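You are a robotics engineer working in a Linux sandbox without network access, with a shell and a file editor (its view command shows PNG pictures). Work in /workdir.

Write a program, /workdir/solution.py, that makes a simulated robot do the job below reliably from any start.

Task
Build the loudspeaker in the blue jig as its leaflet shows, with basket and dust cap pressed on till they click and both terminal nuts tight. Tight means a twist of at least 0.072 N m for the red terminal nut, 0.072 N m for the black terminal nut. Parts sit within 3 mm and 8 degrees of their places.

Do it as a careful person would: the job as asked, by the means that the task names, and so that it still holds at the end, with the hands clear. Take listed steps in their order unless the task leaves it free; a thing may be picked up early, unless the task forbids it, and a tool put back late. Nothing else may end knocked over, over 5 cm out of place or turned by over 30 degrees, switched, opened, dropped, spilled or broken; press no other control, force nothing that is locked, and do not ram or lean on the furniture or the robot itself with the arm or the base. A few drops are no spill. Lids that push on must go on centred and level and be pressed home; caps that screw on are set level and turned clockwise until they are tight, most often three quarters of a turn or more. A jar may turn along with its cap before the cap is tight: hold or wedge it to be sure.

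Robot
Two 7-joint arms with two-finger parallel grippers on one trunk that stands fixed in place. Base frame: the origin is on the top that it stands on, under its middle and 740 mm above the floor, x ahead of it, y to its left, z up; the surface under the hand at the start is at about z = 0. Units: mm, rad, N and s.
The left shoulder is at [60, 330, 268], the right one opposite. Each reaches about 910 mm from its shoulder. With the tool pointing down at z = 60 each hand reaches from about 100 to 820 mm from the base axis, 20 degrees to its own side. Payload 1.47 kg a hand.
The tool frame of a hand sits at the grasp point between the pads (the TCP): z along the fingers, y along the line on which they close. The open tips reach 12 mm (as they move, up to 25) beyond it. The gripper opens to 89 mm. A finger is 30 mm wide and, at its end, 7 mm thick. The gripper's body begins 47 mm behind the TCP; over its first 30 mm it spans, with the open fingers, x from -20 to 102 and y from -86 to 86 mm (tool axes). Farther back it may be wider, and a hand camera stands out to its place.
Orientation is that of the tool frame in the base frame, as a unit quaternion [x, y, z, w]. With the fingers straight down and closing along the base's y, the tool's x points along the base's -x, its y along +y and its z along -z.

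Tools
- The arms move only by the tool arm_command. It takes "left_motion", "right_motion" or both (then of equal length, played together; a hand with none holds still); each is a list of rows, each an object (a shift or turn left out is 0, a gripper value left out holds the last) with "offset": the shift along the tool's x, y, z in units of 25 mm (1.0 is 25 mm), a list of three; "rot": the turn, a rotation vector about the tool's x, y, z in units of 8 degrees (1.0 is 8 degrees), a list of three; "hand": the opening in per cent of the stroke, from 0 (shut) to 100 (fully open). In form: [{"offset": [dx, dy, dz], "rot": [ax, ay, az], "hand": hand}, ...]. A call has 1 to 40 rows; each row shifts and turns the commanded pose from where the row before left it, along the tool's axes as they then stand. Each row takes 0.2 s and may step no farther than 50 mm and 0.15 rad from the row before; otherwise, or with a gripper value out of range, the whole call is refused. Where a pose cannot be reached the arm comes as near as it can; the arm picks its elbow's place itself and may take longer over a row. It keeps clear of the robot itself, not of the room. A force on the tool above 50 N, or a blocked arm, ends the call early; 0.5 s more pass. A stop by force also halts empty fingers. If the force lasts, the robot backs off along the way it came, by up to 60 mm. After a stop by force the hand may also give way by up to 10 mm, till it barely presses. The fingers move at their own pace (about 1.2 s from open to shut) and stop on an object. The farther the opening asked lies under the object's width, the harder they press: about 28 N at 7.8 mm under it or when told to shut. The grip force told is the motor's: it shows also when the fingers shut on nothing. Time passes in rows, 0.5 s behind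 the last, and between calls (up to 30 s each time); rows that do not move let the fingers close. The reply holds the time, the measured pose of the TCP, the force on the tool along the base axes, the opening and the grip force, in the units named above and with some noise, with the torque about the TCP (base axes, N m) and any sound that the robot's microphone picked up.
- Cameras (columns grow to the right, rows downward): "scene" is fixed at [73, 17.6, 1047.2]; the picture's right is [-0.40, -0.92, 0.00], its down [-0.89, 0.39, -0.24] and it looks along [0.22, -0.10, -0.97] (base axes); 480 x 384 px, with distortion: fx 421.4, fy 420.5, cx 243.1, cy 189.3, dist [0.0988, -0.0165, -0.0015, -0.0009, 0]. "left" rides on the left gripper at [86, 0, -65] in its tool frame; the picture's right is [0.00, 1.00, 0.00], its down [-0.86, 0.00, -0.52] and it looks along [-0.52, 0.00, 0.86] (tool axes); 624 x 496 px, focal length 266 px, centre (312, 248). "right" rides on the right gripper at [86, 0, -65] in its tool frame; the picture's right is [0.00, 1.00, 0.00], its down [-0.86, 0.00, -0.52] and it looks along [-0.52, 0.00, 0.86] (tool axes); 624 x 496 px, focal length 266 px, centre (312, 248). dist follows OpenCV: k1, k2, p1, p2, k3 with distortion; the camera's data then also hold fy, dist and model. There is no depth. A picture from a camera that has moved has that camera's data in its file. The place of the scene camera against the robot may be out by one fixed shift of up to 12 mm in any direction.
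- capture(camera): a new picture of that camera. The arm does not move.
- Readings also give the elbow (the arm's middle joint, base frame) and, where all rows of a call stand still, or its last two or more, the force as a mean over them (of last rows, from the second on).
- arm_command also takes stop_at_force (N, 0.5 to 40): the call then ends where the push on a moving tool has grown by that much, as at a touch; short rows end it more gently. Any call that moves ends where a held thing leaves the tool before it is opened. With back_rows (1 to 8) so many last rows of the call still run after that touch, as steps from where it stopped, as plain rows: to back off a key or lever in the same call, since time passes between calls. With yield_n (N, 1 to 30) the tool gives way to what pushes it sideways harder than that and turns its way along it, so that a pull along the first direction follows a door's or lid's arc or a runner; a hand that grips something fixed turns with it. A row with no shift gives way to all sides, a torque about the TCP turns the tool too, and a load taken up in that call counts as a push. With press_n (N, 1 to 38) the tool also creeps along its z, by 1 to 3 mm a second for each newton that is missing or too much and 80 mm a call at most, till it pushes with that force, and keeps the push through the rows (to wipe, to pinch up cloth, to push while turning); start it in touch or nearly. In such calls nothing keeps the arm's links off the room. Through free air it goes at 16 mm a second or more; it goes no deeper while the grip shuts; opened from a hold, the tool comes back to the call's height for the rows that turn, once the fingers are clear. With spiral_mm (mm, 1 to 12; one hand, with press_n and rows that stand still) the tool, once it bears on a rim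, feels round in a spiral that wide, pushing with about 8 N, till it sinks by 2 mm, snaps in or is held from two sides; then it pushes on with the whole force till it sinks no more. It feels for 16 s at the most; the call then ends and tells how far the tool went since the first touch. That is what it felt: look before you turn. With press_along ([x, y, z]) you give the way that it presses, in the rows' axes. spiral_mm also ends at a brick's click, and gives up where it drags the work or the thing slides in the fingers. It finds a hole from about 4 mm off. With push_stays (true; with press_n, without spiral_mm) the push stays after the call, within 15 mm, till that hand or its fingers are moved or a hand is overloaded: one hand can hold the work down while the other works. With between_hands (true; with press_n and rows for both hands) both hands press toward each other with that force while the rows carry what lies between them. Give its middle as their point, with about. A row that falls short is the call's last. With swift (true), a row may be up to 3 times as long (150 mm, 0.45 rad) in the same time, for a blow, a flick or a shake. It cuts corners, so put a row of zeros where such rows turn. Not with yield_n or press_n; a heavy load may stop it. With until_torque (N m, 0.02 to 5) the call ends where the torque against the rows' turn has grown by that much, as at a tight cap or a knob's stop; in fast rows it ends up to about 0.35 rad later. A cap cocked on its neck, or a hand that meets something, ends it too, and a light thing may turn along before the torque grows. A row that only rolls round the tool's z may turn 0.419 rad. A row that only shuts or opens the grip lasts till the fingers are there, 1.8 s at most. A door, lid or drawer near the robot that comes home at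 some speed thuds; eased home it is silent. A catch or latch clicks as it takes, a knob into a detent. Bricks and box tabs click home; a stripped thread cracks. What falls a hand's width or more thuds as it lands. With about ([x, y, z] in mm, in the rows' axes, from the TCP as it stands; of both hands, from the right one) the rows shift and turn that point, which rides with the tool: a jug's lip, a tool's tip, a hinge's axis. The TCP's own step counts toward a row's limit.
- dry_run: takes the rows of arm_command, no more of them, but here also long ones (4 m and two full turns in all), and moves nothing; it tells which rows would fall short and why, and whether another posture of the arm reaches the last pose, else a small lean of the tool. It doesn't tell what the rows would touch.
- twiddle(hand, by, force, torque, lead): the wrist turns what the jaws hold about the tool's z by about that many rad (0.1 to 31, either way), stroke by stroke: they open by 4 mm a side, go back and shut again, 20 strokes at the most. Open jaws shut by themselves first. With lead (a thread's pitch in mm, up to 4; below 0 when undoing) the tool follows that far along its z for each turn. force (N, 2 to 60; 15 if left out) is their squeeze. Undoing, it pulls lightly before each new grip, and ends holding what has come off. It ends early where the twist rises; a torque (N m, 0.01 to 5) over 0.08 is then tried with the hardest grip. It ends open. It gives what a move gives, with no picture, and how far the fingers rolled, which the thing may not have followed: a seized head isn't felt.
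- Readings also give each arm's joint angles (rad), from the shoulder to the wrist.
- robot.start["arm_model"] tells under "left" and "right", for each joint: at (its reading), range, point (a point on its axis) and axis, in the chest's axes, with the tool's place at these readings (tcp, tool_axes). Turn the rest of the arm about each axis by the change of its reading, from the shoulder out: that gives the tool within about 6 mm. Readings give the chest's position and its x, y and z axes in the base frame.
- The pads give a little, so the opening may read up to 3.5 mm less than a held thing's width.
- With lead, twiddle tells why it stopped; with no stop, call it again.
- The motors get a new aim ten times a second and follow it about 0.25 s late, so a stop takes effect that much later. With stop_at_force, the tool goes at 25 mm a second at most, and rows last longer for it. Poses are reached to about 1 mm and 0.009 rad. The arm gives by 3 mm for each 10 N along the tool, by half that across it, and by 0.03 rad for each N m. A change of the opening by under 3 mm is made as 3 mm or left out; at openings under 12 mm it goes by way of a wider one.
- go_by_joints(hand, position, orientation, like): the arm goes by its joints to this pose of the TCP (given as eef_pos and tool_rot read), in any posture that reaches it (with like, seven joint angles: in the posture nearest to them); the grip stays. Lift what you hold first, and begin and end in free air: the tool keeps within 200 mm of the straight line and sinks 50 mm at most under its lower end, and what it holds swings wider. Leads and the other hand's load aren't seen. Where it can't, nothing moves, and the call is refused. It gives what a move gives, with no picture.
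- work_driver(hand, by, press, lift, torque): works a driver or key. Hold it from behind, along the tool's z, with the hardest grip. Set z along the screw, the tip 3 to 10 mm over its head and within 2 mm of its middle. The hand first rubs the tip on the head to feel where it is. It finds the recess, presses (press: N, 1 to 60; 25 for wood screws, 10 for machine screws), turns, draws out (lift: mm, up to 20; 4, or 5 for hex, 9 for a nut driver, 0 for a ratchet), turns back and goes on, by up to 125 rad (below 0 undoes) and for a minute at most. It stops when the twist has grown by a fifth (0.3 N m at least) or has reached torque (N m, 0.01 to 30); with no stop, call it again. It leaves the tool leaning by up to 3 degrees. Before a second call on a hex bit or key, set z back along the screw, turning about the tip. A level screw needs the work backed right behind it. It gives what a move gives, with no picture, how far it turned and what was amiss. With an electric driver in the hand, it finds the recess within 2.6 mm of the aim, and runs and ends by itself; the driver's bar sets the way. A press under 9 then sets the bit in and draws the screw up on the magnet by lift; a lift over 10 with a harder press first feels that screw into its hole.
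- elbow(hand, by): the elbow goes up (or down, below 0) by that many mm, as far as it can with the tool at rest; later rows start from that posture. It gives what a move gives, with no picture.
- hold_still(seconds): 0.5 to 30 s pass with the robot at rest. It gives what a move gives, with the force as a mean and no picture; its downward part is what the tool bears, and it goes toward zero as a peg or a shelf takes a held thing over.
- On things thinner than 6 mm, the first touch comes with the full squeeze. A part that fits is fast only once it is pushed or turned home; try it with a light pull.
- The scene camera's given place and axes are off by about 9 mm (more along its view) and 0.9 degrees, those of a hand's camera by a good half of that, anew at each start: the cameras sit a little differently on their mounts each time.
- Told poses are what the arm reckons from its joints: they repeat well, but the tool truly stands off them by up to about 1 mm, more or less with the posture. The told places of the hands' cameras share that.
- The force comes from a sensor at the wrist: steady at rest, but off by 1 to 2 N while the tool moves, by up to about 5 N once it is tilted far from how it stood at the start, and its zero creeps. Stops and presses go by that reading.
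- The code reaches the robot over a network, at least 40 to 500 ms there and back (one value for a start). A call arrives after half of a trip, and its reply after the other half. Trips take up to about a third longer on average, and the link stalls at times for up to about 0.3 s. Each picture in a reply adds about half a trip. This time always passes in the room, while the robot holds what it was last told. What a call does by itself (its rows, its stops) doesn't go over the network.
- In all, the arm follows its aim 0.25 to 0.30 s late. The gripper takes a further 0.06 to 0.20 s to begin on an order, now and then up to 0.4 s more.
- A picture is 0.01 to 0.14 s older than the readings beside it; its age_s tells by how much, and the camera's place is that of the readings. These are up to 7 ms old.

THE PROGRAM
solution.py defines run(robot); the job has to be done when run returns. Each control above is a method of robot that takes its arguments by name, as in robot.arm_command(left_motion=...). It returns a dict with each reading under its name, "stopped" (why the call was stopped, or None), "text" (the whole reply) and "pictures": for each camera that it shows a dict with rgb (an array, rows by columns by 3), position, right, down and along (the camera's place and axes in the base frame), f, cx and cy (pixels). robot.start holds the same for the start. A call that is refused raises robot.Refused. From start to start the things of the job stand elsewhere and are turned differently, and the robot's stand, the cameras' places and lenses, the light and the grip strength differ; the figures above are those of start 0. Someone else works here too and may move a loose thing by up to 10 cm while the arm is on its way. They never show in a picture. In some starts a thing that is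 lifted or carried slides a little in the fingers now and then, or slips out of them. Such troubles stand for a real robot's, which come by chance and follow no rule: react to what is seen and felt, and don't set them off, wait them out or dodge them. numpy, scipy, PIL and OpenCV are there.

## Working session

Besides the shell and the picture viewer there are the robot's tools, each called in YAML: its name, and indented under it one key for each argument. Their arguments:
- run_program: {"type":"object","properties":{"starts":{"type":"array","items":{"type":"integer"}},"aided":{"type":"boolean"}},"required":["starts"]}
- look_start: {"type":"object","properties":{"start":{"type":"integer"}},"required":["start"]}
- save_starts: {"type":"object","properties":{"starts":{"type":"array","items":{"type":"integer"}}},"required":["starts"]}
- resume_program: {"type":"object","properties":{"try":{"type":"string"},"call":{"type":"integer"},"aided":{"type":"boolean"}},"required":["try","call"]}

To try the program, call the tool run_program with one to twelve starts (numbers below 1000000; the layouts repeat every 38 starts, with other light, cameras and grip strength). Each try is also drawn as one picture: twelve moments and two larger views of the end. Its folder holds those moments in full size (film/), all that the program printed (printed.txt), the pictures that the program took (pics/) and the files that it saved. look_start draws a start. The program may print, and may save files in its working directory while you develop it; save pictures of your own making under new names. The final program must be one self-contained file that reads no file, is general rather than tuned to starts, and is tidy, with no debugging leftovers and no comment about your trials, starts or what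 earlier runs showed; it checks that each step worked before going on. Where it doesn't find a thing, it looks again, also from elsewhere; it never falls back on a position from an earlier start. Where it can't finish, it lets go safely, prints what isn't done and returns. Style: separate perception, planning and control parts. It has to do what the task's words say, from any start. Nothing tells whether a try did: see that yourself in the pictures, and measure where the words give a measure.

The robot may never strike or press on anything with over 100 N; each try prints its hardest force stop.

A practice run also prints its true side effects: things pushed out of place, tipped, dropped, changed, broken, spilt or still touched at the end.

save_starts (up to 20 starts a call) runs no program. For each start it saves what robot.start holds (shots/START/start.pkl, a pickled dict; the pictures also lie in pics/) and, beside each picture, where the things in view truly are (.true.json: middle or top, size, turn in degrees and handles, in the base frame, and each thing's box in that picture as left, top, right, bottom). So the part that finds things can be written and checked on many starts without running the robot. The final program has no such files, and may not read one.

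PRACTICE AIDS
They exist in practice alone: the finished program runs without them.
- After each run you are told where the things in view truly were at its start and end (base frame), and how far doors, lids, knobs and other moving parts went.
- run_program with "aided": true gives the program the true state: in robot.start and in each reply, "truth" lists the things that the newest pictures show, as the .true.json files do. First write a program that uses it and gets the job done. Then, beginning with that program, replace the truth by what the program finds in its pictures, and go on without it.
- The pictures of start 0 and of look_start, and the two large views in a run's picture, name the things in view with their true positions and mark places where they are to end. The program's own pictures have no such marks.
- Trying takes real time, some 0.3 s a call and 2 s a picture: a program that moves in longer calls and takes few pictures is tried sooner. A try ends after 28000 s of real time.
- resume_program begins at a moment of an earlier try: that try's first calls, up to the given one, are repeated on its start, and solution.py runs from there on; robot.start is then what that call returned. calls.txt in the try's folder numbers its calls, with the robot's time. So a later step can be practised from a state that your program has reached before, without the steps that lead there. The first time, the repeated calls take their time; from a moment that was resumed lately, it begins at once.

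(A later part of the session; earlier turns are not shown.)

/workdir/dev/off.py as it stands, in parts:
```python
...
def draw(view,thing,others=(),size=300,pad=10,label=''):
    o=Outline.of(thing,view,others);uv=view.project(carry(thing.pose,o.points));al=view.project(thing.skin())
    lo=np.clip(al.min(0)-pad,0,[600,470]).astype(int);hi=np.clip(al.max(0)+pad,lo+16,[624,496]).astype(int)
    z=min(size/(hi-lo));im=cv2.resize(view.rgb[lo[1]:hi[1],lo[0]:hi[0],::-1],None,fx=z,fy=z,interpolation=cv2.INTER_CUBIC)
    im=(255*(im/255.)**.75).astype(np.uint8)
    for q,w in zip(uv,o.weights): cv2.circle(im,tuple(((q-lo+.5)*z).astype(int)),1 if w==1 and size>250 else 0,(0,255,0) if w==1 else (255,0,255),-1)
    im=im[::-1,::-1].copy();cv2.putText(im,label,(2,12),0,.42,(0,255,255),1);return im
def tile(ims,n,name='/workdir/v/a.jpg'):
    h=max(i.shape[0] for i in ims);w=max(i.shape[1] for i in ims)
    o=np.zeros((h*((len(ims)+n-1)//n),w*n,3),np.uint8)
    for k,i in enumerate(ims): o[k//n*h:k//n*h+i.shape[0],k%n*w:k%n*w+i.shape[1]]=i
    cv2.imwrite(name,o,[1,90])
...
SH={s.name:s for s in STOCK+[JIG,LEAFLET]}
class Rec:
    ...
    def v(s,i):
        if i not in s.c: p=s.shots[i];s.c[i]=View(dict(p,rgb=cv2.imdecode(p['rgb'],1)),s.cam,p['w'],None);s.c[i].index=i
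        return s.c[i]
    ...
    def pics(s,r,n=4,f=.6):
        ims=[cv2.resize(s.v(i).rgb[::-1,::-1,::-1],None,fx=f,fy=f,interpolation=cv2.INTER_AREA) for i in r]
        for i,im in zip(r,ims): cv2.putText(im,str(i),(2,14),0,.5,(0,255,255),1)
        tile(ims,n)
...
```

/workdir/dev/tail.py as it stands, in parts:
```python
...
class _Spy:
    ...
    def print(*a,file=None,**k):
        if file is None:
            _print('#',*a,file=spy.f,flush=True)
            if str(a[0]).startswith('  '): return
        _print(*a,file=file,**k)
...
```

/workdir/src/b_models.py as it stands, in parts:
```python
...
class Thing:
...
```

```bash
cd /workdir; cat src/d_finding.py; sed -n 165,215p src/j_handling.py
```

```text
# ======================================================================================
# Perception: finding things by their paints and outlines
# ======================================================================================

# For each paint: the least and the most that it is bluer, greener and brighter than the table.
PAINTS = {
    'table': ((-0.04, -0.03, -0.6), (0.04, 0.03, 0.3)),
    'wall': ((0.2, -0.1, -2.0), (0.45, 0.1, 2.0)),
    'paper': ((0.1, -0.05, -0.4), (0.2, 0.02, 0.8)),
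    'black': ((0.08, -0.08, -3.0), (0.32, 0.02, -0.46)),
    'grey': ((0.09, -0.04, -0.55), (0.18, 0.02, 0.06)),
    'steel': ((0.17, -0.06, -0.35), (0.38, 0.02, 0.9)),
    'blue': ((0.46, -0.05, -0.6), (0.8, 0.06, 0.3)),
    'red': ((-2.0, -2.0, -1.2), (-0.35, -0.22, 0.2)),
    'copper': ((-1.4, -0.12, -1.3), (-0.25, 0.1, 0.2)),
    'amber': ((-2.0, 0.12, -1.2), (-0.55, 0.4, 0.2)),
    'brass': ((-0.5, 0.08, -0.6), (-0.05, 0.24, 0.7)),
    'wood': ((-0.5, -0.03, -0.6), (-0.2, 0.1, 0.2)),
}
GOOD_MATCH, FAINT_MATCH = 0.55, 0.35


def likeness(tints, paint):
    low, high = np.float32(PAINTS[paint])
    beyond = (tints - np.clip(tints, low, high)) * np.float32([28, 28, 9])
    return np.exp(-np.einsum('...i,...i', beyond, beyond))


def paint_match(thing, views, others=()):
    """The share of a thing's surface that has the right paint in the views."""
    points, matches = thing.shape.skin[::len(thing.shape.skin) // 90 + 1], []
    for view in views:
        seen = points[unhidden(view, carry(thing.pose, points), others)]
        if len(seen):
            paints = thing.shape.trace(carry(inverse(thing.pose), view.eye), seen)[0]
            tints = sample(view.tints, view.project(carry(thing.pose, seen)))
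            matches += [likeness(tints[paints == paint], paint) for paint in set(paints) - {''}]
    return float(np.concatenate(matches).mean()) if matches else 0.0


class Chart:
    """Some views, laid over each other as seen from above."""

    CELL, COARSE = 1.5, 4

    def __init__(self, views, scene, low, high, hiders):
        self.low, counts = np.array(low, float), np.ceil(np.subtract(high, low) / self.CELL / self.COARSE).astype(int)
        self.size = tuple(counts * self.COARSE)
        spots = np.insert(self.low + (grid(*map(range, counts)) + 0.4) * self.CELL * self.COARSE, 2, 7.0, axis=1)
        self.views, self.weights = views, []
        for view in views:
            seen = scene.in_sight(view, spots)
            seen[seen] = unhidden(view, spots[seen], hiders)
            weight = seen * np.minimum(300 / length(spots - view.eye), 1) ** 4
            self.weights.append(cv2.resize(np.float32(weight).reshape(counts).T, self.size))

    def painted(self, paint, level):
        """How surely each cell, at some height, has a paint."""
        total = 0
        for view, weight in zip(self.views, self.weights):
            if weight.any():
                frame = (inverse(view.pose) @ shift(*self.low, level))[:3, [0, 1, 3]] * [self.CELL, self.CELL, 1]
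                frame[:2] = frame[:2] * view.camera.focal + np.outer(view.camera.centre, frame[2])
                total += weight * cv2.warpPerspective(likeness(view.tints, paint), frame, self.size,
                                                      flags=cv2.WARP_INVERSE_MAP | cv2.INTER_LINEAR)
        return total / (sum(self.weights) + np.float32(0.05))

    def candidates(self, shape, count):
        """The upright poses at which the chart looks most like a shape."""
        steps = np.arange(-int(shape.radius / self.CELL) - 5, int(shape.radius / self.CELL) + 6) * self.CELL
        paints, depths = (values.reshape(len(steps), -1).T for values in shape.trace(1e5 * UP, grid(steps, steps, [0])))
        level, layers = 1e5 - np.median(depths[paints != '']), []
        for paint in [paint for paint in set(shape.skin_paints) if (paints == paint).sum() > 0.1 * (paints != '').sum()]:
            inside = paints == paint
            around = ndimage.binary_dilation(inside, iterations=5) & ~inside
            layers.append((self.painted(paint, level), np.float32(inside / inside.sum() - around / around.sum())))
        yaws = [0] if shape.round else range(0, 360, 9)
        spins = [cv2.getRotationMatrix2D((len(steps) // 2,) * 2, -yaw, 1) for yaw in yaws]
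        scores = np.array([np.mean([cv2.filter2D(layer, -1, cv2.warpAffine(pattern, spin, pattern.shape),
                                                 borderType=cv2.BORDER_CONSTANT)
                                    for layer, pattern in layers], 0) for spin in spins])
        return [Thing(shape, flat(*place, 0, yaws[scores[:, row, column].argmax()]))
                for place, row, column in self.peaks(scores.max(0), 0.15)[:count]]

    def peaks(self, scores, least):
        cells = np.argwhere((scores >= ndimage.maximum_filter(scores, 15)) & (scores > least))
        return [(self.low + self.CELL * cell[::-1], *cell) for cell in sorted(cells, key=lambda cell: -scores[tuple(cell)])]


def best_views(thing, views, scene, others, count):
    """The nearest views that show a fair part of a thing."""
    points = thing.skin()[::len(thing.shape.skin) // 16]
    views = sorted(views, key=lambda view: length(view.eye - thing.middle))
    shown = (view for view in views if scene.in_sight(view, points).mean() > 0.6
             and unhidden(view, points, others).mean() > 0.5)
    return list(itertools.islice(shown, count))


def sketch(view, things):
    """For every fourth pixel of a view: the paint that some things put there, and how far off it is."""
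    rows, columns = (range(2, size, 4) for size in view.tints.shape[:2])
    rays = view.rays(grid(rows, columns)[:, ::-1] - 0.5)
    paints, depths = np.full(len(rays), '', 'U8'), 1e4 * view.shows(view.eye + 400 * rays, 3)
    for thing in things:
        near, back = np.flatnonzero(thing.may_meet(view.eye, rays)), inverse(thing.pose)
        if len(near):
            paint, depth = thing.shape.trace(carry(back, view.eye), carry(back, view.eye + rays[near]))
            ahead = depth < depths[near]
            paints[near[ahead]], depths[near[ahead]] = paint[ahead], depth[ahead]
    return paints.reshape(len(rows), -1), np.float32(depths).reshape(len(rows), -1)


class Traces:
    """What some views show of some paints, apart from what some known things account for."""

    def __init__(self, paints, views, known=()):
        self.views, self.layers = views, {paint: [] for paint in paints}
        for view in views:
            (drawn, depths), size = sketch(view, known), view.tints.shape[1::-1]
            for paint in paints:
                unexplained = cv2.resize(np.float32(~ndimage.binary_dilation(drawn == paint)), size)
                votes = np.minimum(likeness(view.tints, paint) - 0.5, unexplained / 2)
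                self.layers[paint].append(np.dstack([votes, cv2.resize(depths, size, interpolation=cv2.INTER_NEAREST)]))

    def at(self, paint, points):
        """How far the views speak for (up to 0.5) or against something of a paint at some points."""
        total = 0
        for view, layer in zip(self.views, self.layers[paint]):
            votes, depths = np.moveaxis(sample(layer, view.project(points)), -1, 0)
            total += votes * (length(points - view.eye) < depths + 2)
        return total / len(self.views)


def paint_search(thing, traces, spread, groups):
    """Shifts and turns a thing until groups of its points, each with a paint and a weight, best meet the traces."""
    groups = [(paint, carry(thing.pose, points) - thing.middle, weight) for paint, points, weight in groups]
    random, mean, scatter = np.random.default_rng(0), np.zeros(6), np.diag(np.square(spread, dtype=float))
    for _ in range(14):
        steps = random.multivariate_normal(mean, scatter, 300)
        turns = np.swapaxes(Rotation.from_rotvec(steps[:, 3:], degrees=True).as_matrix(), 1, 2)
        scores = sum(weight * traces.at(paint, thing.middle + steps[:, None, :3] + points @ turns).sum(1)
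                     for paint, points, weight in groups)
        best = steps[np.argsort(-scores)[:30]]
        mean, scatter = best.mean(0), 0.3 * scatter + 0.8 * np.cov(best.T)
    return Thing(thing.shape, shift(*thing.middle + mean[:3]) @ turn(*mean[3:]) @ shift(*-thing.middle) @ thing.pose)


def examine(thing, views, scene, others, span=4.0, rise=0.5, tilt=0.0):
    """Fits a thing to the best of some views, and tells how well it matches them, from 0 to 1."""
    views = best_views(thing, views, scene, others, 5)
    if tilt:
        thing, span = refine(thing, views, others, span, rise, tilt, (10, 7, 5, 4, 3))[0], 0
    thing, support = refine(thing, views, others, span, rise, tilt)
    return thing, support * min(1.0, paint_match(thing, views, others) / 0.55)


def plausibility(thing, match, views, others):
    """Weighs a match by the thing's creases and by its height over the table, which tell its two faces apart."""
    creases = [outline.support(thing.pose, Outline.CREASE_WEIGHT) for outline in outlines_of(thing, views, others)]
    return 2 * match + 0.6 * sum(creases) / max(len(creases), 1) - 0.1 * abs(min(thing.lowest, 3))


def sliding(held, view):
    """Fits a held thing to a view. Gives it, and how far it has moved across the line of sight."""
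    level, support = refine(held, [view], (), 0, 0.1, 0, (2, 1.5, 1.5))
    fitted = best_of([(held, GOOD_MATCH), (level, support + 0.08),
                      refine(held, [view], (), 6, 3, 4, (8, 5, 3, 2, 1.5, 1.5)),
                      refine(held, [view], (), 12, 3, 4, (4, 3, 2, 1.5))])[0]
    return fitted, np.median(length(np.cross(fitted.skin() - held.skin(), unit(held.skin() - view.eye))))


def cone_candidates(chart, scene):
    """The cone is top-heavy, so it may stand or lie tipped."""
    inside, outside = (np.vstack([radius * toward(np.arange(0.0, 360, 15)) + 45 * UP for radius in radii])
                       for radii in ((35, 46, 53), (59, 66)))
    blots = cv2.GaussianBlur(chart.painted('black', 38), (0, 0), 18, borderType=cv2.BORDER_CONSTANT)
    for place, _, _ in chart.peaks(blots, 0.15)[:3]:
        cone = Thing(CONE, flat(*place, 3))
        views = best_views(cone, chart.views, scene, (), 8)
        if views:
            yield paint_search(cone, Traces(['black'], views), (15, 15, 0.5, 30, 30, 0),
                               [('black', inside, 1), ('black', outside, -1)])


def resting_poses(thing):
    """A thing as it seems to lie; and standing on its rim, if it may have rolled there."""
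    rolled = thing.shape in WHEELS and abs(thing.pose[2, 2]) < 0.87 and thing.lowest < 5
    return [thing, thing.on_rim()][:1 + rolled]


def stray_candidates(shape, views, scene, area):
    """Poses in which a part may lie that has fallen: any way up, on the table or on other things."""
    paints = [paint for paint, _ in Counter(shape.skin_paints).most_common()]
    traces, sparse = Traces(paints, views, scene.things()), slice(None, None, len(shape.skin) // 90 + 1)
    groups = [(paint, shape.skin[sparse][shape.skin_paints[sparse] == paint], 1) for paint in paints]
    axes = [np.arange(low, high, 4.0) for low, high in (*area.T, (3, 100))]
    spots = grid(*axes).reshape(*map(len, axes), 3)
    votes = np.maximum([traces.at(paints[0], slab) for slab in spots], 0) ** 2
    blots = ndimage.gaussian_filter(votes, np.array([1, 1, 0.4]) * shape.radius / 5)
    cells = np.argwhere((blots >= ndimage.maximum_filter(blots, 7)) & (blots > 0.1 * blots.max()))
    leans = [(0, 0)] + [(lean, yaw) for lean in (60, 120) for yaw in (lean, lean + 120, lean + 240)] + [(180, 0)]
    for cell in sorted(cells, key=lambda cell: -blots[tuple(cell)])[:3]:
        for lean, yaw in leans if shape.round else itertools.product((0, 60), range(0, 360, 72)):
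            pose = flat(*spots[tuple(cell)], yaw) @ turn(y=lean) @ shift(z=-shape.height / 2)
            spread = [3 + shape.radius / 6] * 3 + [25] * 3
            yield from resting_poses(paint_search(Thing(shape, pose), traces, spread, groups))


def find_jig(views, scene, area):
    """The jig, or None. The camera's mount is not known well yet, so each view is matched by itself."""
    guesses = [thing for view in views for thing in Chart([view], scene, *area, []).candidates(JIG, 1)]
    guesses += [Thing(JIG, thing.pose @ JIG_REVERSED) for thing in guesses]
    fits = max(([examine(guess, [view], scene, (), 14) for view in views] for guess in guesses),
               key=lambda fits: sum(match for _, match in fits), default=[])
    return best_of(fits)[0] if sum(match for _, match in fits) > 1.3 else None


def calibrate_on_jig(camera, jig, close_views, views):
    """Calibrates the camera on the jig, taken either way round. Gives the jig, or None if neither way fits."""
    fits = [(0.6, None, CAMERA_MOUNT)]
    for pose in (jig.pose, jig.pose @ JIG_REVERSED) if len(outlines_of(jig, close_views, least=0.5)) > 2 else ():
        camera.mount, guess = CAMERA_MOUNT, Thing(JIG, pose)
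        calibrate(camera, [guess], close_views, (24, 20, 16, 12, 8, 5, 3, 2))
        calibrate(camera, [guess], views, (6, 4, 3, 2, 1.5))
        fits.append((refine(guess, close_views)[1], guess, camera.mount))
    print('  jig', [round(fit[0], 2) for fit in fits])  # DEV
    _, jig, camera.mount = max(fits, key=lambda fit: fit[0])
    return jig


def find_leaflet(jig, views):
    """The leaflet stands propped up behind the jig."""
    leaflet = Thing(LEAFLET, shift(jig.place[0] + 160, jig.place[1]))
    sheet = grid(range(-45, 260, 18), range(-279, 280, 18), [0])
    depths = np.minimum(sheet[:, 0], 210 - np.abs(sheet[:, 1]))
    inside, outside = (carry(turn(y=-54), sheet[chosen]) for chosen in ((depths > 0) & (depths < 45), depths < 0))
    outside[:, 2] = np.maximum(outside[:, 2], 0)
    facing = [view for view in views if (view.eye - leaflet.place) @ turn(y=-54)[:3, 2] > 120]
    facing = sorted(facing, key=lambda view: -view.shows(inside).sum())[:6]
    leaflet = paint_search(leaflet, Traces(['paper'], facing), (40, 60, 0, 0, 0, 4),
                           [('paper', inside, 1), ('paper', outside[::2], -1)])
    return refine(leaflet, facing, span=5)[0]


def find_wall(views, scene):
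    """Where the wall meets the table on the right. It runs parallel to the robot's x."""
    chart = Chart(views, scene, (0, scene.wall), (600, -400), [])
    seen = sum(chart.weights) > 0.02
    votes = np.sign(np.sum(seen * (chart.painted('wall', 0) - 3 * chart.painted('table', 0)), 1))
    return chart.low[1] + chart.CELL * np.cumsum(votes + 1e-3).argmax()


        self.lose(thing)
        suited = self.reach_in(pose) and suited
        arm.set_opening(0)
        scene.load = Load(thing.shape, inverse(arm.pose) @ thing.pose, grasp.width)
        scene.load.pose[1, 3] = carry(inverse(pose), thing.place)[1]
        print('  down', thing.shape, 'lean', grasp.lean, grasp.width, arm.opening, suited, step_between(pose, arm.pose).round(1))  # DEV
        self.feel_load()
        self.measure_grip()
        self.failed.pop()
        arm.glide(hover_over(shift(*(grasp.hover - grasp.pose)[:3, 3]) @ pose, arm.hand, UP, 0), 15)
        self.feel_load()
        return suited

    def reach_in(self, pose):
        """Brings the fingers round a thing. Tells if they got all the way; a thing that lies askew stops them early."""
        arm = self.arm
        try:
            arm.glide(pose, stop_at_force=TOUCH)
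            return True
        except Trouble:
            if length((arm.pose - pose)[:3, 3]) > 3.5:
                raise
            arm.line(arm.aim @ shift(z=-1))
            return False

    def holds(self):
        return self.scene.load and abs(self.arm.opening + 1 - self.scene.load.width) < 4.5

    def feel_load(self):
        if not self.holds():
            raise Trouble(f'the fingers do not hold the {self.scene.load.shape}')

    def measure_grip(self):
        """Measures how the closing fingers have moved the part, while it still lies where it did."""
        load, view = self.scene.load, self.arm.look()
        held = Thing(load.shape, view.tool @ load.pose)
        fitted, support = refine(held, [view], self.scene.around(held), 4, 0.05)
        print('  grip', step_between(load.pose, inverse(view.tool) @ fitted.pose).round(1), round(support, 2))  # DEV
        NOTE('grip', held, [view], self.scene.around(held))  # DEV
        if support > 0.7 and (load.shape is GASKET or length(fitted.skin() - held.skin()).max() > 1.4):
            load.pose = inverse(view.tool) @ fitted.pose

    def load_has_slid(self, limit=1.1):
        """Checks how the held part sits in the fingers."""
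        load, view = self.scene.load, self.arm.look()
        self.feel_load()
        fitted, slide = sliding(Thing(load.shape, view.tool @ load.pose), view)
        print('  load', self.arm.opening, step_between(load.pose, inverse(view.tool) @ fitted.pose).round(1), round(slide, 1))  # DEV
        NOTE('load', Thing(load.shape, view.tool @ load.pose), [view])  # DEV
        if slide > limit:
            load.pose = inverse(view.tool) @ fitted.pose
```

```bash
cd /workdir; cat src/c_vision.py | sed -n 1,130p; dmesg 2>/dev/null | tail -5; cat /sys/fs/cgroup/memory.max /sys/fs/cgroup/memory.events /sys/fs/cgroup/memory.peak 2>/dev/null; ls -la --time-style=full-iso runs/046_start12[2345]/log.txt runs/046_start12[2345]/solution.py runs/046_start124/*.txt
```

```text
# ======================================================================================
# Perception: pictures, and models fitted to their edges
# ======================================================================================


class Camera:
    """A hand camera: its lens, its true and its told pose in the tool frame, and the hue that it gives the table."""

    def __init__(self, picture):
        self.focal, self.centre = picture['f'], np.array([picture['cx'], picture['cy']]) - 0.5
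        self.mount, self.told_mount, self.table_hue = CAMERA_MOUNT, CAMERA_MOUNT, None


def sample(image, pixels):
    pixels = np.asarray(pixels, np.float32)
    values = cv2.remap(image, pixels.reshape(len(pixels), -1, 2), None, cv2.INTER_LINEAR,
                       borderMode=cv2.BORDER_REPLICATE)
    return values.reshape(pixels.shape[:-1] + image.shape[2:])


def edge_field(image, floor):
    """The direction of the edge at each pixel as a doubled angle, with a length from 0 (flat) to 1 (sharp)."""
    right, down = (cv2.Scharr(image, cv2.CV_32F, *order, scale=1 / 32) for order in ((1, 0), (0, 1)))
    xx, yy, xy = (right * right).sum(2), (down * down).sum(2), (right * down).sum(2)
    return np.dstack([xx - yy, 2 * xy]) / (xx + yy + np.float32(floor ** 2))[..., None]


def tints_of(tones):
    """How blue, how green and how bright each pixel is, on logarithmic scales."""
    return 2 * np.log(tones) @ np.float32([[-1, -0.5, 1 / 3], [0, 1, 1 / 3], [1, -0.5, 1 / 3]])


def local_mean(image, mask, radius, default, least):
    """The mean of the masked pixels round each pixel. Where there are hardly any, it goes over to a default."""
    total, share = (cv2.GaussianBlur(np.float32(part), (0, 0), radius) for part in (image * mask[..., None], mask))
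    return np.float32((total + least * default) / (share[..., None] + least))


def doubled(directions):
    x, y = np.moveaxis(directions, -1, 0)
    return np.stack([x * x - y * y, 2 * x * y], -1)


class Sight:
    """What the hand camera has before it at some pose of the tool."""

    def __init__(self, tool, camera, opening):
        self.tool, self.camera, self.fingers = tool, camera, finger_boxes(opening)

    @property
    def pose(self):
        return self.tool @ self.camera.mount

    @property
    def eye(self):
        return self.pose[:3, 3]

    def project(self, points):
        local = carry(inverse(self.pose), points)
        return local[..., :2] / np.maximum(local[..., 2:], 1e-3) * self.camera.focal + self.camera.centre

    def rays(self, pixels):
        slopes = (np.asarray(pixels, float) - self.camera.centre) / self.camera.focal
        return unit(np.insert(slopes, 2, 1.0, axis=-1) @ self.pose[:3, :3].T)

    def frames(self, points):
        return (np.abs(self.project(points) - self.camera.centre) < self.camera.centre - 4).all(-1)

    def shows(self, points, margin=0.8):
        """Whether points lie within the picture and not behind the fingers."""
        seen, local = self.frames(points), carry(inverse(self.tool), points)
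        for box in self.fingers:
            seen[seen] = ~box.hides(self.camera.mount[:3, 3], local[seen], margin)
        return seen


class View(Sight):
    """A picture of the hand camera, with the tool's place as it was read beside it."""

    def __init__(self, picture, camera, opening, reading):
        told = shift(*picture['position'])
        told[:3, :3] = Rotation.from_matrix(np.c_[picture['right'], picture['down'], picture['along']]).as_matrix()
        super().__init__(told @ inverse(camera.told_mount), camera, opening)
        self.reading, self.rgb = reading, np.ascontiguousarray(picture['rgb'], np.uint8)
        self.tones = cv2.GaussianBlur(np.sqrt(self.rgb + np.float32(10)), (0, 0), 0.6)
        self.grain = float(np.median(length(np.diff(self.tones[::4], axis=1)))) + 0.015
        self.edges = edge_field(self.tones, 2.5 * self.grain)
        self.tints = self.against_table(tints_of(self.tones))

    def against_table(self, tints):
        """Takes the table's hue and its brightness nearby off the tints, and with them the light's cast."""
        if self.camera.table_hue is None:
            spots = grid(range(130, 440, 6), range(-460, 0, 6), [0])
            hues = sample(tints, self.project(spots[self.shows(spots, 4)]))[:, :2]
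            self.camera.table_hue = np.median(hues[hues[:, 0] < np.percentile(hues[:, 0], 20) + 0.05], 0)
        tints[..., :2] -= self.camera.table_hue
        small = cv2.resize(tints, None, fx=1 / 8, fy=1 / 8, interpolation=cv2.INTER_AREA)
        blue, green, bright = cv2.split(small)
        wide = local_mean(small, np.hypot(blue, green) < 0.07, 15, UP * bright.mean(), 1e-3)
        shade = np.clip(wide[..., 2] - bright, 0, None)
        table = (np.hypot(blue - 0.16 * shade, green) < 0.06) & (shade < 0.66)
        return tints - cv2.resize(local_mean(small, table, 3, wide, 0.1), tints.shape[1::-1])


def unhidden(view, points, others):
    """Whether a view shows these points, with some other things about."""
    seen = view.shows(points)
    for other in others:
        doubtful = np.flatnonzero(seen & other.may_meet(view.eye, unit(points - view.eye)))
        if len(doubtful):
            back = inverse(other.pose)
            depth = other.shape.trace(carry(back, view.eye), carry(back, points[doubtful]))[1]
            seen[doubtful] = depth > length(points[doubtful] - view.eye) - 2
    return seen


class Outline:
    """The edges of a thing that one view should show, and where the picture has them."""

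    CREASE_WEIGHT = 0.25

    def __init__(self, view, points, along, weights, share=1.0):
        self.view, self.points, self.along, self.weights, self.share = view, points, along, weights, share
        self.targets = self.normals = self.found = None

    @classmethod
    def of(cls, thing, view, others=()):
        points, along, bold = thing.shape.visible_edges(carry(inverse(thing.pose), view.eye))
        seen = unhidden(view, carry(thing.pose, points), others)
        weights = np.where(bold, 1.0, cls.CREASE_WEIGHT)
-rw-r--r-- 1 agent agent 228526 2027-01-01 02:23:36.640166599 +0000 runs/046_start122/log.txt
-rw-r--r-- 1 agent agent 128593 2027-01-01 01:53:34.612947449 +0000 runs/046_start122/solution.py
-rw-r--r-- 1 agent agent 196810 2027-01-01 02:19:36.210273870 +0000 runs/046_start123/log.txt
-rw-r--r-- 1 agent agent 128593 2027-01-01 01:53:26.417151147 +0000 runs/046_start123/solution.py
-rw-r--r-- 1 agent agent   1199 1970-01-01 00:00:00.000000000 +0000 runs/046_start124/calls.txt
-rw-r--r-- 1 agent agent  10452 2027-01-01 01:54:41.604288669 +0000 runs/046_start124/log.txt
-rw-r--r-- 1 agent agent  10452 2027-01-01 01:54:41.604288669 +0000 runs/046_start124/log.txt
-rw-r--r-- 1 agent agent      0 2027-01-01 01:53:26.626791025 +0000 runs/046_start124/printed.txt
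-rw-r--r-- 1 agent agent 128593 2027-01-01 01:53:26.330974472 +0000 runs/046_start124/solution.py
-rw-r--r-- 1 agent agent 221639 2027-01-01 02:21:36.554552037 +0000 runs/046_start125/log.txt
-rw-r--r-- 1 agent agent 128593 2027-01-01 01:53:16.571341984 +0000 runs/046_start125/solution.py
```

```bash
cd /workdir; ./pr 046_start116 200 | awk '/--- gasket/{f=1} f' | cut -c1-220 | head -90
```

```text
--- gasket segment 1151.9 589
locate gasket segment [-0.2 -0.7 -1.5 0 0 -0.4] [311.3 -542.5 -1.5] 0.89
Drawing the gasket segment into the open.
drag [42 35.] [[0.9, -0.5, 0.0], [-0.3, -0.5, -0.8]] [0.6 0.5 1.4 0 0 0.2] [-1.2 2.3 3.1]
drag [42.2 36.1 1 0 0.1 0] [-0.4 2.1 0.3] None
found gasket segment [337 -520 0] 0 0.86
locate gasket segment [0.2 0.5 0.2 0 0 -0.3] [337.7 -519.8 0.2] 0.92
down gasket segment lean 0 10.5 12.1 False [-0.6 -0.3 0 0.4 0.1 0.2]
grip [0.4 -0.3 0 0 0 1.1] 0.89
load 12.1 [0 0.1 0 0 0 0.2] 0.1
aside [390 -502 29.] 0 [0.3 0.5 -0.5 0.1 0.1 0.1]
locate gasket segment [0.2 0.1 0.1 0 0 0.3] [390.2 -503.9 0.1] 0.79
down gasket segment lean 0 10.5 9.6 True [-0.1 0.7 -0.2]
grip [-1.7 0.5 0 0 0 0.7] 0.75
load 9.6 [1.7 -0.9 -0.3 0 0.2 -1.7] 1.6
The gasket segment has slid in the fingers.
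load 9.6 [0 0 0 0 0 0.] 0.0
aside [274 -86 28.] 0 [0.1 1 0.5 0.1 0.1 0]
locate gasket segment [-0.4 0.7 0.4 0 0 -0.2] [305.6 -107.3 0.4] 0.89
down gasket segment lean 0 10.5 9.6 True [-0.3 0.7 -0.1 0.1 0 0.2]
grip [-0.3 -0.4 0 0 0 -1.2] 0.89
load 9.6 [0.1 0 0 0 0 0.1] 0.1
seat [-0.2 0.9 0.3 0 0.2 0.1] [-0.9 0.5 0.6] True
basket [1.1 -1 28.6 -0.2 0.1 -1.3] 0.83
built gasket segment [-0.2 1 0.8 0.2 0.6 -0.3] 0.85 True
--- gasket segment 1330.0 683
locate gasket segment [-0.5 0.3 0.1 0 0 0.2] [284.1 -498.6 0.1] 0.9
down gasket segment lean 0 10.5 12.1 True [-0.4 0.8 0.4 0.1 0 0.2]
grip [0.5 0 0 0 0 -1.8] 0.89
load 12.1 [0.1 0 0] 0.1
seat [0.2 -0.3 0.1 0 0.2 0] [-0.7 0.3 0.2] False
basket [0.7 -1.1 28.4 -0.3 0.1 -1.4] 0.93
built gasket segment [0 0.2 0.6 2.2 -0.3 0] 0.86 True
--- gasket segment 1373.4 710
locate gasket segment [-0.4 0 0 0 0 -0.3] [195.1 -279.8 0] 0.87
down gasket segment lean 8 10.5 9.3 False [-0.5 -0.6 0.1 -0.1 -0.1 0.1]
grip [-0.2 0.3 0 -0.2 0 1.4] 0.79
load 9.3 [0 0.1 0 0 0 0.1] 0.1
aside [313 -415 28.] 0 [0.5 0.2 0.3 0 0 0.3]
locate gasket segment [0.5 -0.6 -0.2 0 0 0.1] [330.5 -372.6 -0.2] 0.86
down gasket segment lean 0 10.5 12.1 True [-0.4 -0.1 -0.4 0 -0.1 -0.2]
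grip [-0.1 -0.1 0 0 0 0.9] 0.88
load 12.1 [0.1 0 0 0 0 -0.1] 0.0
seat [-0.3 -0.4 0.5 -0.1 0.1 0] [-1 0.1 0.7] False
basket [0.5 -0.7 27.7 0.1 0.1 -1] 0.91
built gasket segment [-0.3 -1 -0.5 -0.1 1.2 -0.1] 0.91 True
--- gasket segment 1454.5 756
locate gasket segment [-0.7 -0.2 -0.4 0 0 0.5] [155.5 -529.3 -0.4] 0.92
down gasket segment lean 0 10.5 12.1 True [0 -0.3 -0.1 0 -0.2 -0.2]
grip [0 0 0 0 0 -0.6] 0.88
load 12.1 [0 0 0 0 0 -0.1] 0.1
seat [-0.1 -0.5 0.1 0.4 0 0.1] [-1 0.7 0.3] False
basket [1.1 -1.2 28.1 0 -0.1 -1.3] 0.87
built gasket segment [-0.6 -0.3 -0.4 -0.5 0.6 -0.2] 0.92 True
--- gasket segment 1495.3 782
basket [1.1 -0.6 28.5 0.6 -0.2 -1.3] 0.86
built gasket segment [0.5 -1.9 -0.6 0.2 -0.6 0.1] 0.61 True
--- gasket segment 1501.8 787
basket [1 -0.9 28.7 -0.3 -0.1 -1.3] 0.81
built gasket segment [1.6 0.6 -1.8 0.9 -2.4 -2.5] 0.87 True
--- gasket segment 1508.6 792
basket [1.3 -1 28.4 -0.2 -0.1 -1] 0.92
built gasket segment [-0.1 -1.6 0.2 -0.6 -1.3 -0.4] 0.88 True
built basket [-0.3 -1.6 0.2 -0.1 -0.1 -1.9] 0.79 True
The loudspeaker is built.
```

```bash
cd /workdir; cat > /tmp/a.py <<'E'
exec(open('/workdir/dev/off.py').read())
r=Rec('046_start116')
N=[n for n in r.notes if n[0]=='built' and n[1] in('gasket segment',)]
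print([(n[1],n[3]) for n in N], len(r.shots))
ims=[draw(r.v(i),Thing(SH[name],pose),[Thing(SH[a],b) for a,b in o],380,90,f'{i} {tag} {name}') for tag,name,pose,vs,m,o in N for i in vs]
tile(ims,5)
E
python /tmp/a.py; tail -22 runs/046_start116/log.txt | cut -c1-260
```

```text
[('gasket segment', [118, 119]), ('gasket segment', [124, 125]), ('gasket segment', [134, 135]), ('gasket segment', [140, 141]), ('gasket segment', [142, 143]), ('gasket segment', [144, 145]), ('gasket segment', [146, 147])] 150
791 arm_command {'right_motion': (1, {})} -> 1508.6 [366.4, -197.2, 164.1] [-2.0, -0.9, -0.1] [0.13, -0.3, -0.09] 18.0 0.0 [0.279, -0.569, 0.031, 2.836, 0.415, 0.651, 2.094] ["right joints allow a turn about the tool's z of: [1.396, -6.283]"]
792 capture 145
#   basket [ 1.  -0.9 28.7 -0.3 -0.1 -1.3] 0.81
#   built gasket segment [ 1.6  0.6 -1.8  0.9 -2.4 -2.5] 0.87 True
#   --- gasket segment 1508.6 792
793 arm_command {'right_motion': (1, {})} -> 1510.4 [366.4, -197.2, 164.1] [-1.7, -1.0, -0.1] [0.14, -0.26, -0.07] 18.0 0.0 [0.279, -0.569, 0.031, 2.836, 0.415, 0.651, 2.094] ["right joints allow a turn about the tool's z of: [1.396, -6.283]"]
794 capture 146
795 go_by_joints {'hand': 'right', 'position': [429.83, -234.14, 167.54], 'like': [0.25, -0.21, -0.0, 2.45, 0.0, 0.9, 1.3]} -> 1512.8 [430.3, -235.0, 167.9] [-1.7, 0.6, 0.0] [-0.12, -0.25, -0.01] 18.0 0.0 [0.295, -0.213, -0.044, 2.449, -0.007, 0.908, 1.3] []
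796 arm_command {'right_motion': (1, {})} -> 1513.9 [430.0, -234.8, 168.0] [-1.3, 0.4, 0.2] [-0.09, -0.19, -0.01] 18.0 0.1 [0.295, -0.215, -0.044, 2.45, -0.007, 0.906, 1.302] ["right joints allow a turn about the tool's z of: [1.745, -4.538]"]
797 capture 147
#   basket [ 1.3 -1.  28.4 -0.2 -0.1 -1. ] 0.92
#   built gasket segment [-0.1 -1.6  0.2 -0.6 -1.3 -0.4] 0.88 True
798 arm_command {'right_motion': (1, {})} -> 1515.6 [430.0, -234.8, 168.0] [-1.5, 0.5, 0.2] [-0.11, -0.22, -0.01] 18.0 0.1 [0.295, -0.215, -0.044, 2.45, -0.007, 0.906, 1.302] ["right joints allow a turn about the tool's z of: [1.745, -4.538]"]
799 capture 148
800 go_by_joints {'hand': 'right', 'position': [389.1, -246.62, 151.42], 'like': [0.25, -0.33, -0.0, 2.61, 0.0, 0.86, -0.8]} -> 1519.6 [388.4, -246.9, 151.6] [-1.1, 0.0, 0.4] [-0.01, -0.16, -0.01] 18.0 0.1 [0.257, -0.34, -0.007, 2.618, -0.007, 0.862, -0.796] [
801 arm_command {'right_motion': (1, {})} -> 1520.6 [388.6, -246.9, 151.8] [-1.2, -0.2, 0.2] [0.02, -0.18, -0.01] 18.0 0.1 [0.257, -0.34, -0.007, 2.618, -0.007, 0.862, -0.794] ["right joints allow a turn about the tool's z of: [4.712, -3.142]"]
802 capture 149
#   built basket [-0.3 -1.6  0.2 -0.1 -0.1 -1.9] 0.79 True
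803 arm_command {'right_motion': (1, {'offset': [0.008, 0.001, 0.002], 'rot': [0.0, 0.0, 0.0]})} -> 1522.2 [388.6, -246.9, 151.7] [-1.1, -0.2, 0.3] [0.02, -0.17, -0.01] 18.0 0.1 [0.257, -0.34, -0.007, 2.618, -0.007, 0.862, -0.794] ["right joints allow a turn a
804 arm_command {'right_motion': (1, {'offset': [0.0, 0.0, 0.0], 'rot': [0.0, 0.0, 0.0]})} -> 1523.2 [388.6, -246.9, 151.8] [-0.9, 0.1, 0.2] [-0.03, -0.14, 0.0] 18.0 0.0 [0.257, -0.34, -0.007, 2.618, -0.007, 0.862, -0.794] ["right joints allow a turn about the
805 go_by_joints {'hand': 'right', 'position': [339.77, -234.79, 259.99], 'like': [0.33, -0.63, -0.0, 2.51, 0.0, 1.27, 0.33]} -> 1525.6 [339.4, -234.6, 260.4] [-1.6, 0.6, 0.0] [-0.08, -0.24, -0.01] 18.0 0.0 [0.312, -0.634, 0.016, 2.506, 0.007, 1.267, 0.325] []
# The loudspeaker is built.
```

View /workdir/v/a.jpg

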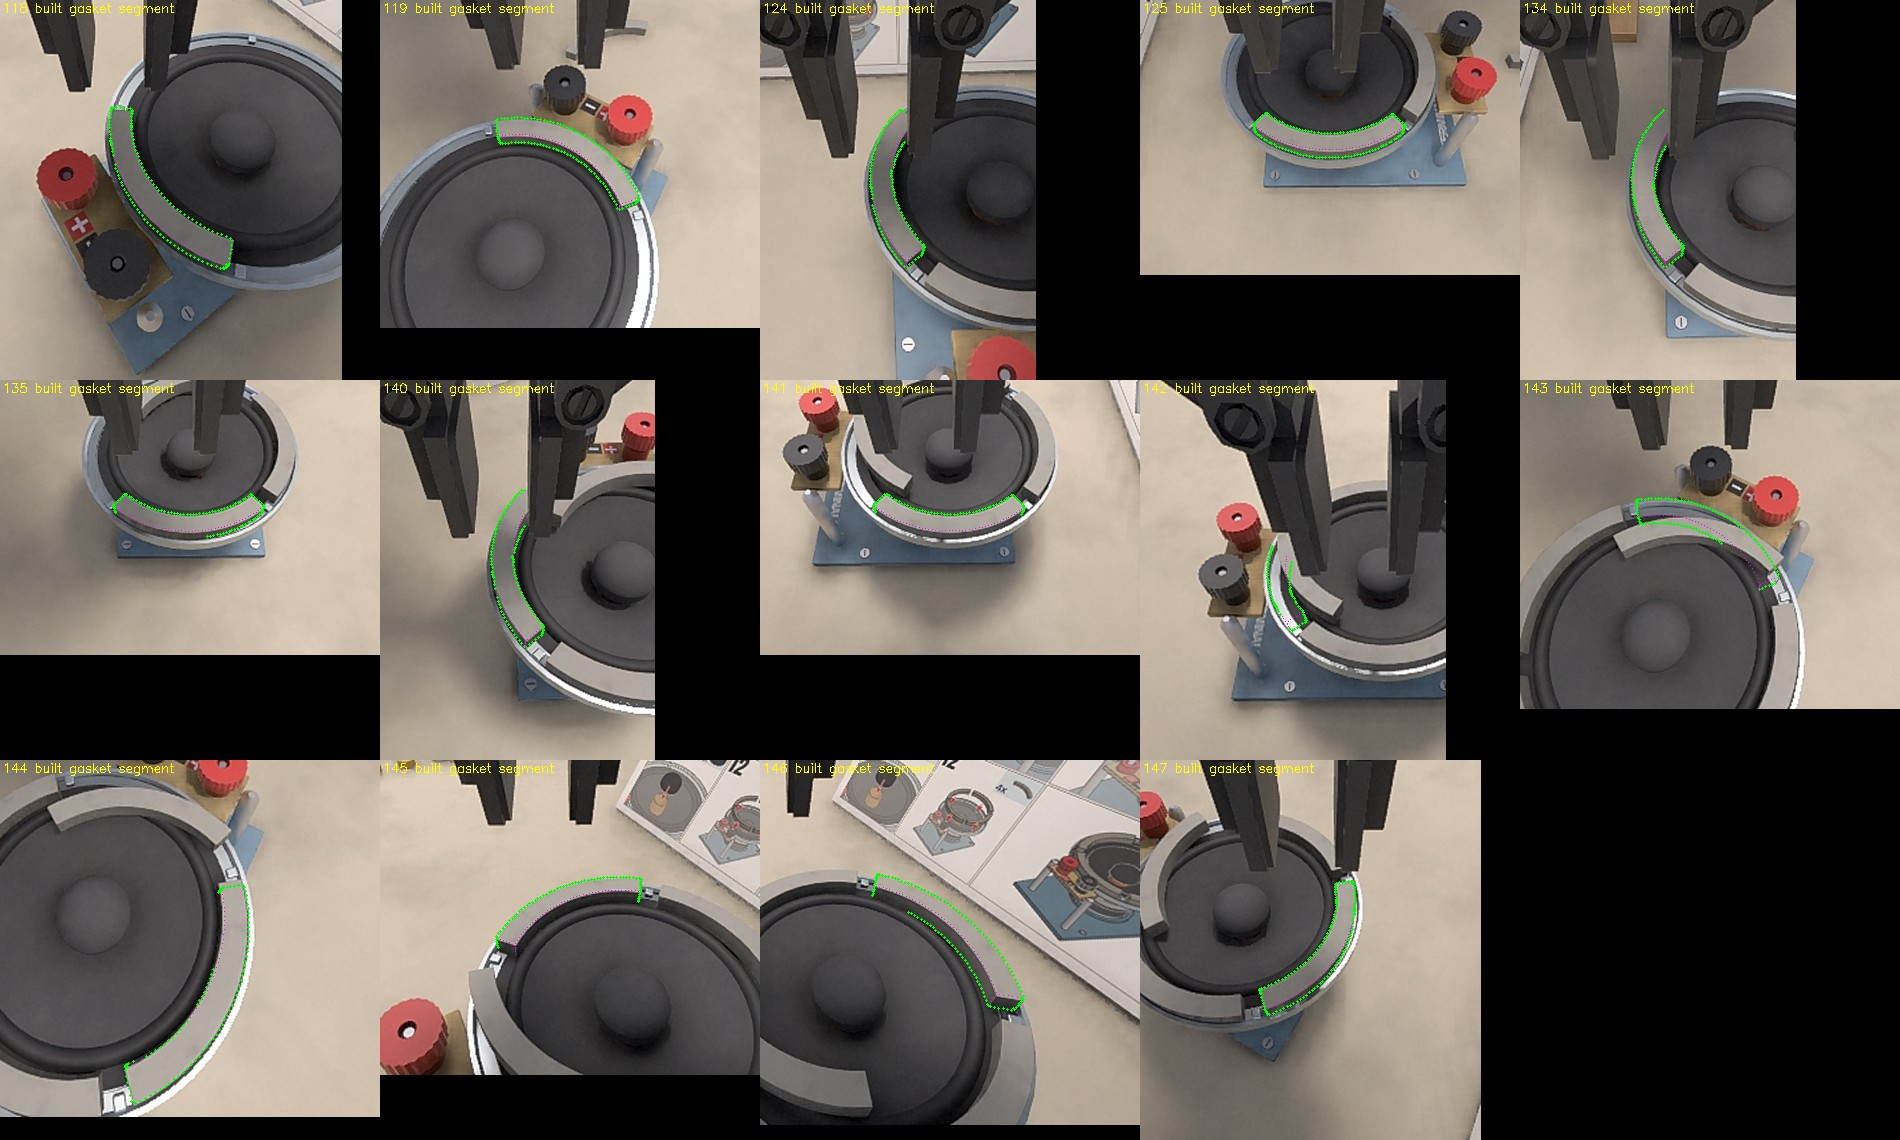

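```bash
cd /workdir; cat > /tmp/a.py <<'E'
exec(open('/workdir/dev/off.py').read())
r=Rec('046_start116')
r.pics([133,134,135,138,139,140],3,1.0)
E
python /tmp/a.py; ./lg 046_start116 742 782 200
```

```text
#   grip [-0.1 -0.1  0.   0.   0.   0.9] 0.88
743 ac {(6,{[0.001,-0.001,-0.585],})} -> 1434.4 [330.4,-374.6,116.0] [-0.8,0.7,-0.2] [-0.12,-0.12,-0.01] 12.1 27.9 []
744 gj {'position': [440.29,-236.18,133.47],} -> 1439.8 [440.7,-236.5,133.7] [-0.9,0.3,-0.3] [-0.08,-0.14,-0.01] 12.1 28.1 []
#   load 12.1 [ 0.1 -0.  -0.  -0.  -0.  -0.1] 0.0
747 ac {(1,{[0.009,0.004,1.072],}),'stop_at_force': 5.0} -> 1443.2 [439.8,-236.0,106.7] [-0.8,0.5,0.3] [-0.1,-0.13,-0.01] 12.1 28.3 []
748 ac {(1,{[-0.0,-0.0,-0.08],})} -> 1444.2 [440.7,-237.0,109.3] [-1.0,0.7,0.1] [-0.13,-0.15,-0.01] 12.1 28.4 []
749 ac {(8,{[0.0,0.0,0.059],}),'stop_at_force': 3} -> 1446.6 [440.1,-236.4,97.2] [-1.0,0.1,0.7] [-0.05,-0.12,0.01] 12.1 27.9 []
#   seat [-0.3 -0.4  0.5 -0.1  0.1 -0. ] [-1.   0.1  0.7] False
750 ac {(1,{'hand': 19.685})} -> 1447.8 [440.1,-236.5,97.1] [-1.0,0.4,-0.1] [-0.08,-0.15,0.01] 18.0 0.0 []
751 ac {(3,{[-0.001,-0.0,-0.484],})} -> 1449.2 [440.1,-236.5,132.9] [-0.7,0.2,-0.2] [-0.04,-0.11,-0.01] 18.0 0.1 []
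754 gj {'position': [433.92,-244.7,167.45],} -> 1453.5 [434.3,-245.1,167.7] [-0.7,0.2,0.1] [-0.06,-0.11,-0.01] 18.0 0.1 []
#   basket [ 0.5 -0.7 27.7  0.1  0.1 -1. ] 0.91
#   built gasket segment [-0.3 -1.  -0.5 -0.1  1.2 -0.1] 0.91 True
#   --- gasket segment 1454.5 756
757 ac {(1,{'hand': 26.434})} -> 1456.9 [434.2,-245.1,167.4] [-0.8,0.1,0.2] [-0.04,-0.12,-0.02] 23.9 0.1 []
758 gj {'position': [206.41,-510.15,124.04],} -> 1459.5 [205.9,-510.9,124.0] [-0.5,1.5,-0.2] [-0.26,-0.06,0.09] 23.9 0.0 []
761 gj {'position': [154.61,-529.7,112.77],} -> 1464.1 [154.1,-529.9,112.7] [-0.9,-0.1,0.0] [-0.02,-0.15,-0.01] 23.9 0.1 []
#   locate gasket segment [ 155.5 -529.3   -0.4] 0.92
764 ac {(3,{[-0.003,-0.007,1.126],'rot': [-0.0,0.0,-0.019]}),'stop_at_force': 5.0} -> 1469.7 [153.9,-530.0,28.0] [-1.1,0.2,-0.2] [-0.04,-0.16,-0.01] 23.9 0.0 []
765 ac {(1,{'hand': 0.0})} -> 1471.2 [154.1,-530.2,28.2] [-0.8,0.0,0.0] [-0.04,-0.13,-0.01] 12.1 27.4 []
#   down gasket segment lean 0 10.5 12.1 True [ 0.  -0.3 -0.1 -0.  -0.2 -0.2]
#   grip [ 0.  -0.  -0.  -0.   0.  -0.6] 0.88
768 ac {(6,{[-0.001,-0.001,-0.587],})} -> 1474.6 [153.8,-529.7,116.4] [-1.1,0.3,-0.2] [-0.06,-0.16,-0.01] 12.1 27.7 []
769 gj {'position': [296.22,-463.98,131.62],} -> 1477.5 [296.6,-464.3,132.1] [-1.1,0.1,-0.1] [-0.04,-0.16,-0.01] 12.1 27.9 []
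770 gj {'position': [384.52,-290.57,133.23],} -> 1480.0 [384.2,-290.8,133.4] [-1.1,0.5,0.1] [-0.09,-0.17,-0.01] 12.1 27.3 []
#   load 12.1 [ 0.  -0.  -0.  -0.  -0.  -0.1] 0.1
773 ac {(1,{[-0.001,-0.004,1.047],}),'stop_at_force': 5.0} -> 1483.4 [384.6,-291.0,107.1] [-1.2,0.2,0.5] [-0.05,-0.18,0.0] 12.1 27.4 []
774 ac {(1,{[0.0,0.0,-0.08],})} -> 1484.4 [384.7,-291.1,109.1] [-1.4,0.3,0.4] [-0.07,-0.21,-0.01] 12.1 27.8 []
775 ac {(8,{[-0.0,-0.0,0.059],}),'stop_at_force': 3} -> 1486.8 [384.4,-291.1,97.2] [-1.0,0.7,0.3] [-0.07,-0.18,-0.03] 12.1 27.9 []
#   seat [-0.1 -0.5  0.1  0.4 -0.   0.1] [-1.   0.7  0.3] False
776 ac {(1,{'hand': 19.685})} -> 1488.6 [384.4,-291.2,97.2] [-1.1,0.4,0.4] [-0.09,-0.16,-0.01] 18.0 0.1 []
777 ac {(3,{[0.0,0.001,-0.484],})} -> 1490.0 [384.6,-291.0,133.6] [-1.0,0.2,0.0] [-0.05,-0.15,-0.01] 18.0 0.1 []
780 gj {'position': [376.81,-283.8,167.27],} -> 1494.3 [376.6,-284.3,167.6] [-1.2,0.1,0.0] [-0.04,-0.18,-0.01] 18.0 0.1 []
#   basket [ 1.1 -1.2 28.1 -0.  -0.1 -1.3] 0.87
#   built gasket segment [-0.6 -0.3 -0.4 -0.5  0.6 -0.2] 0.92 True
#   --- gasket segment 1495.3 782
```

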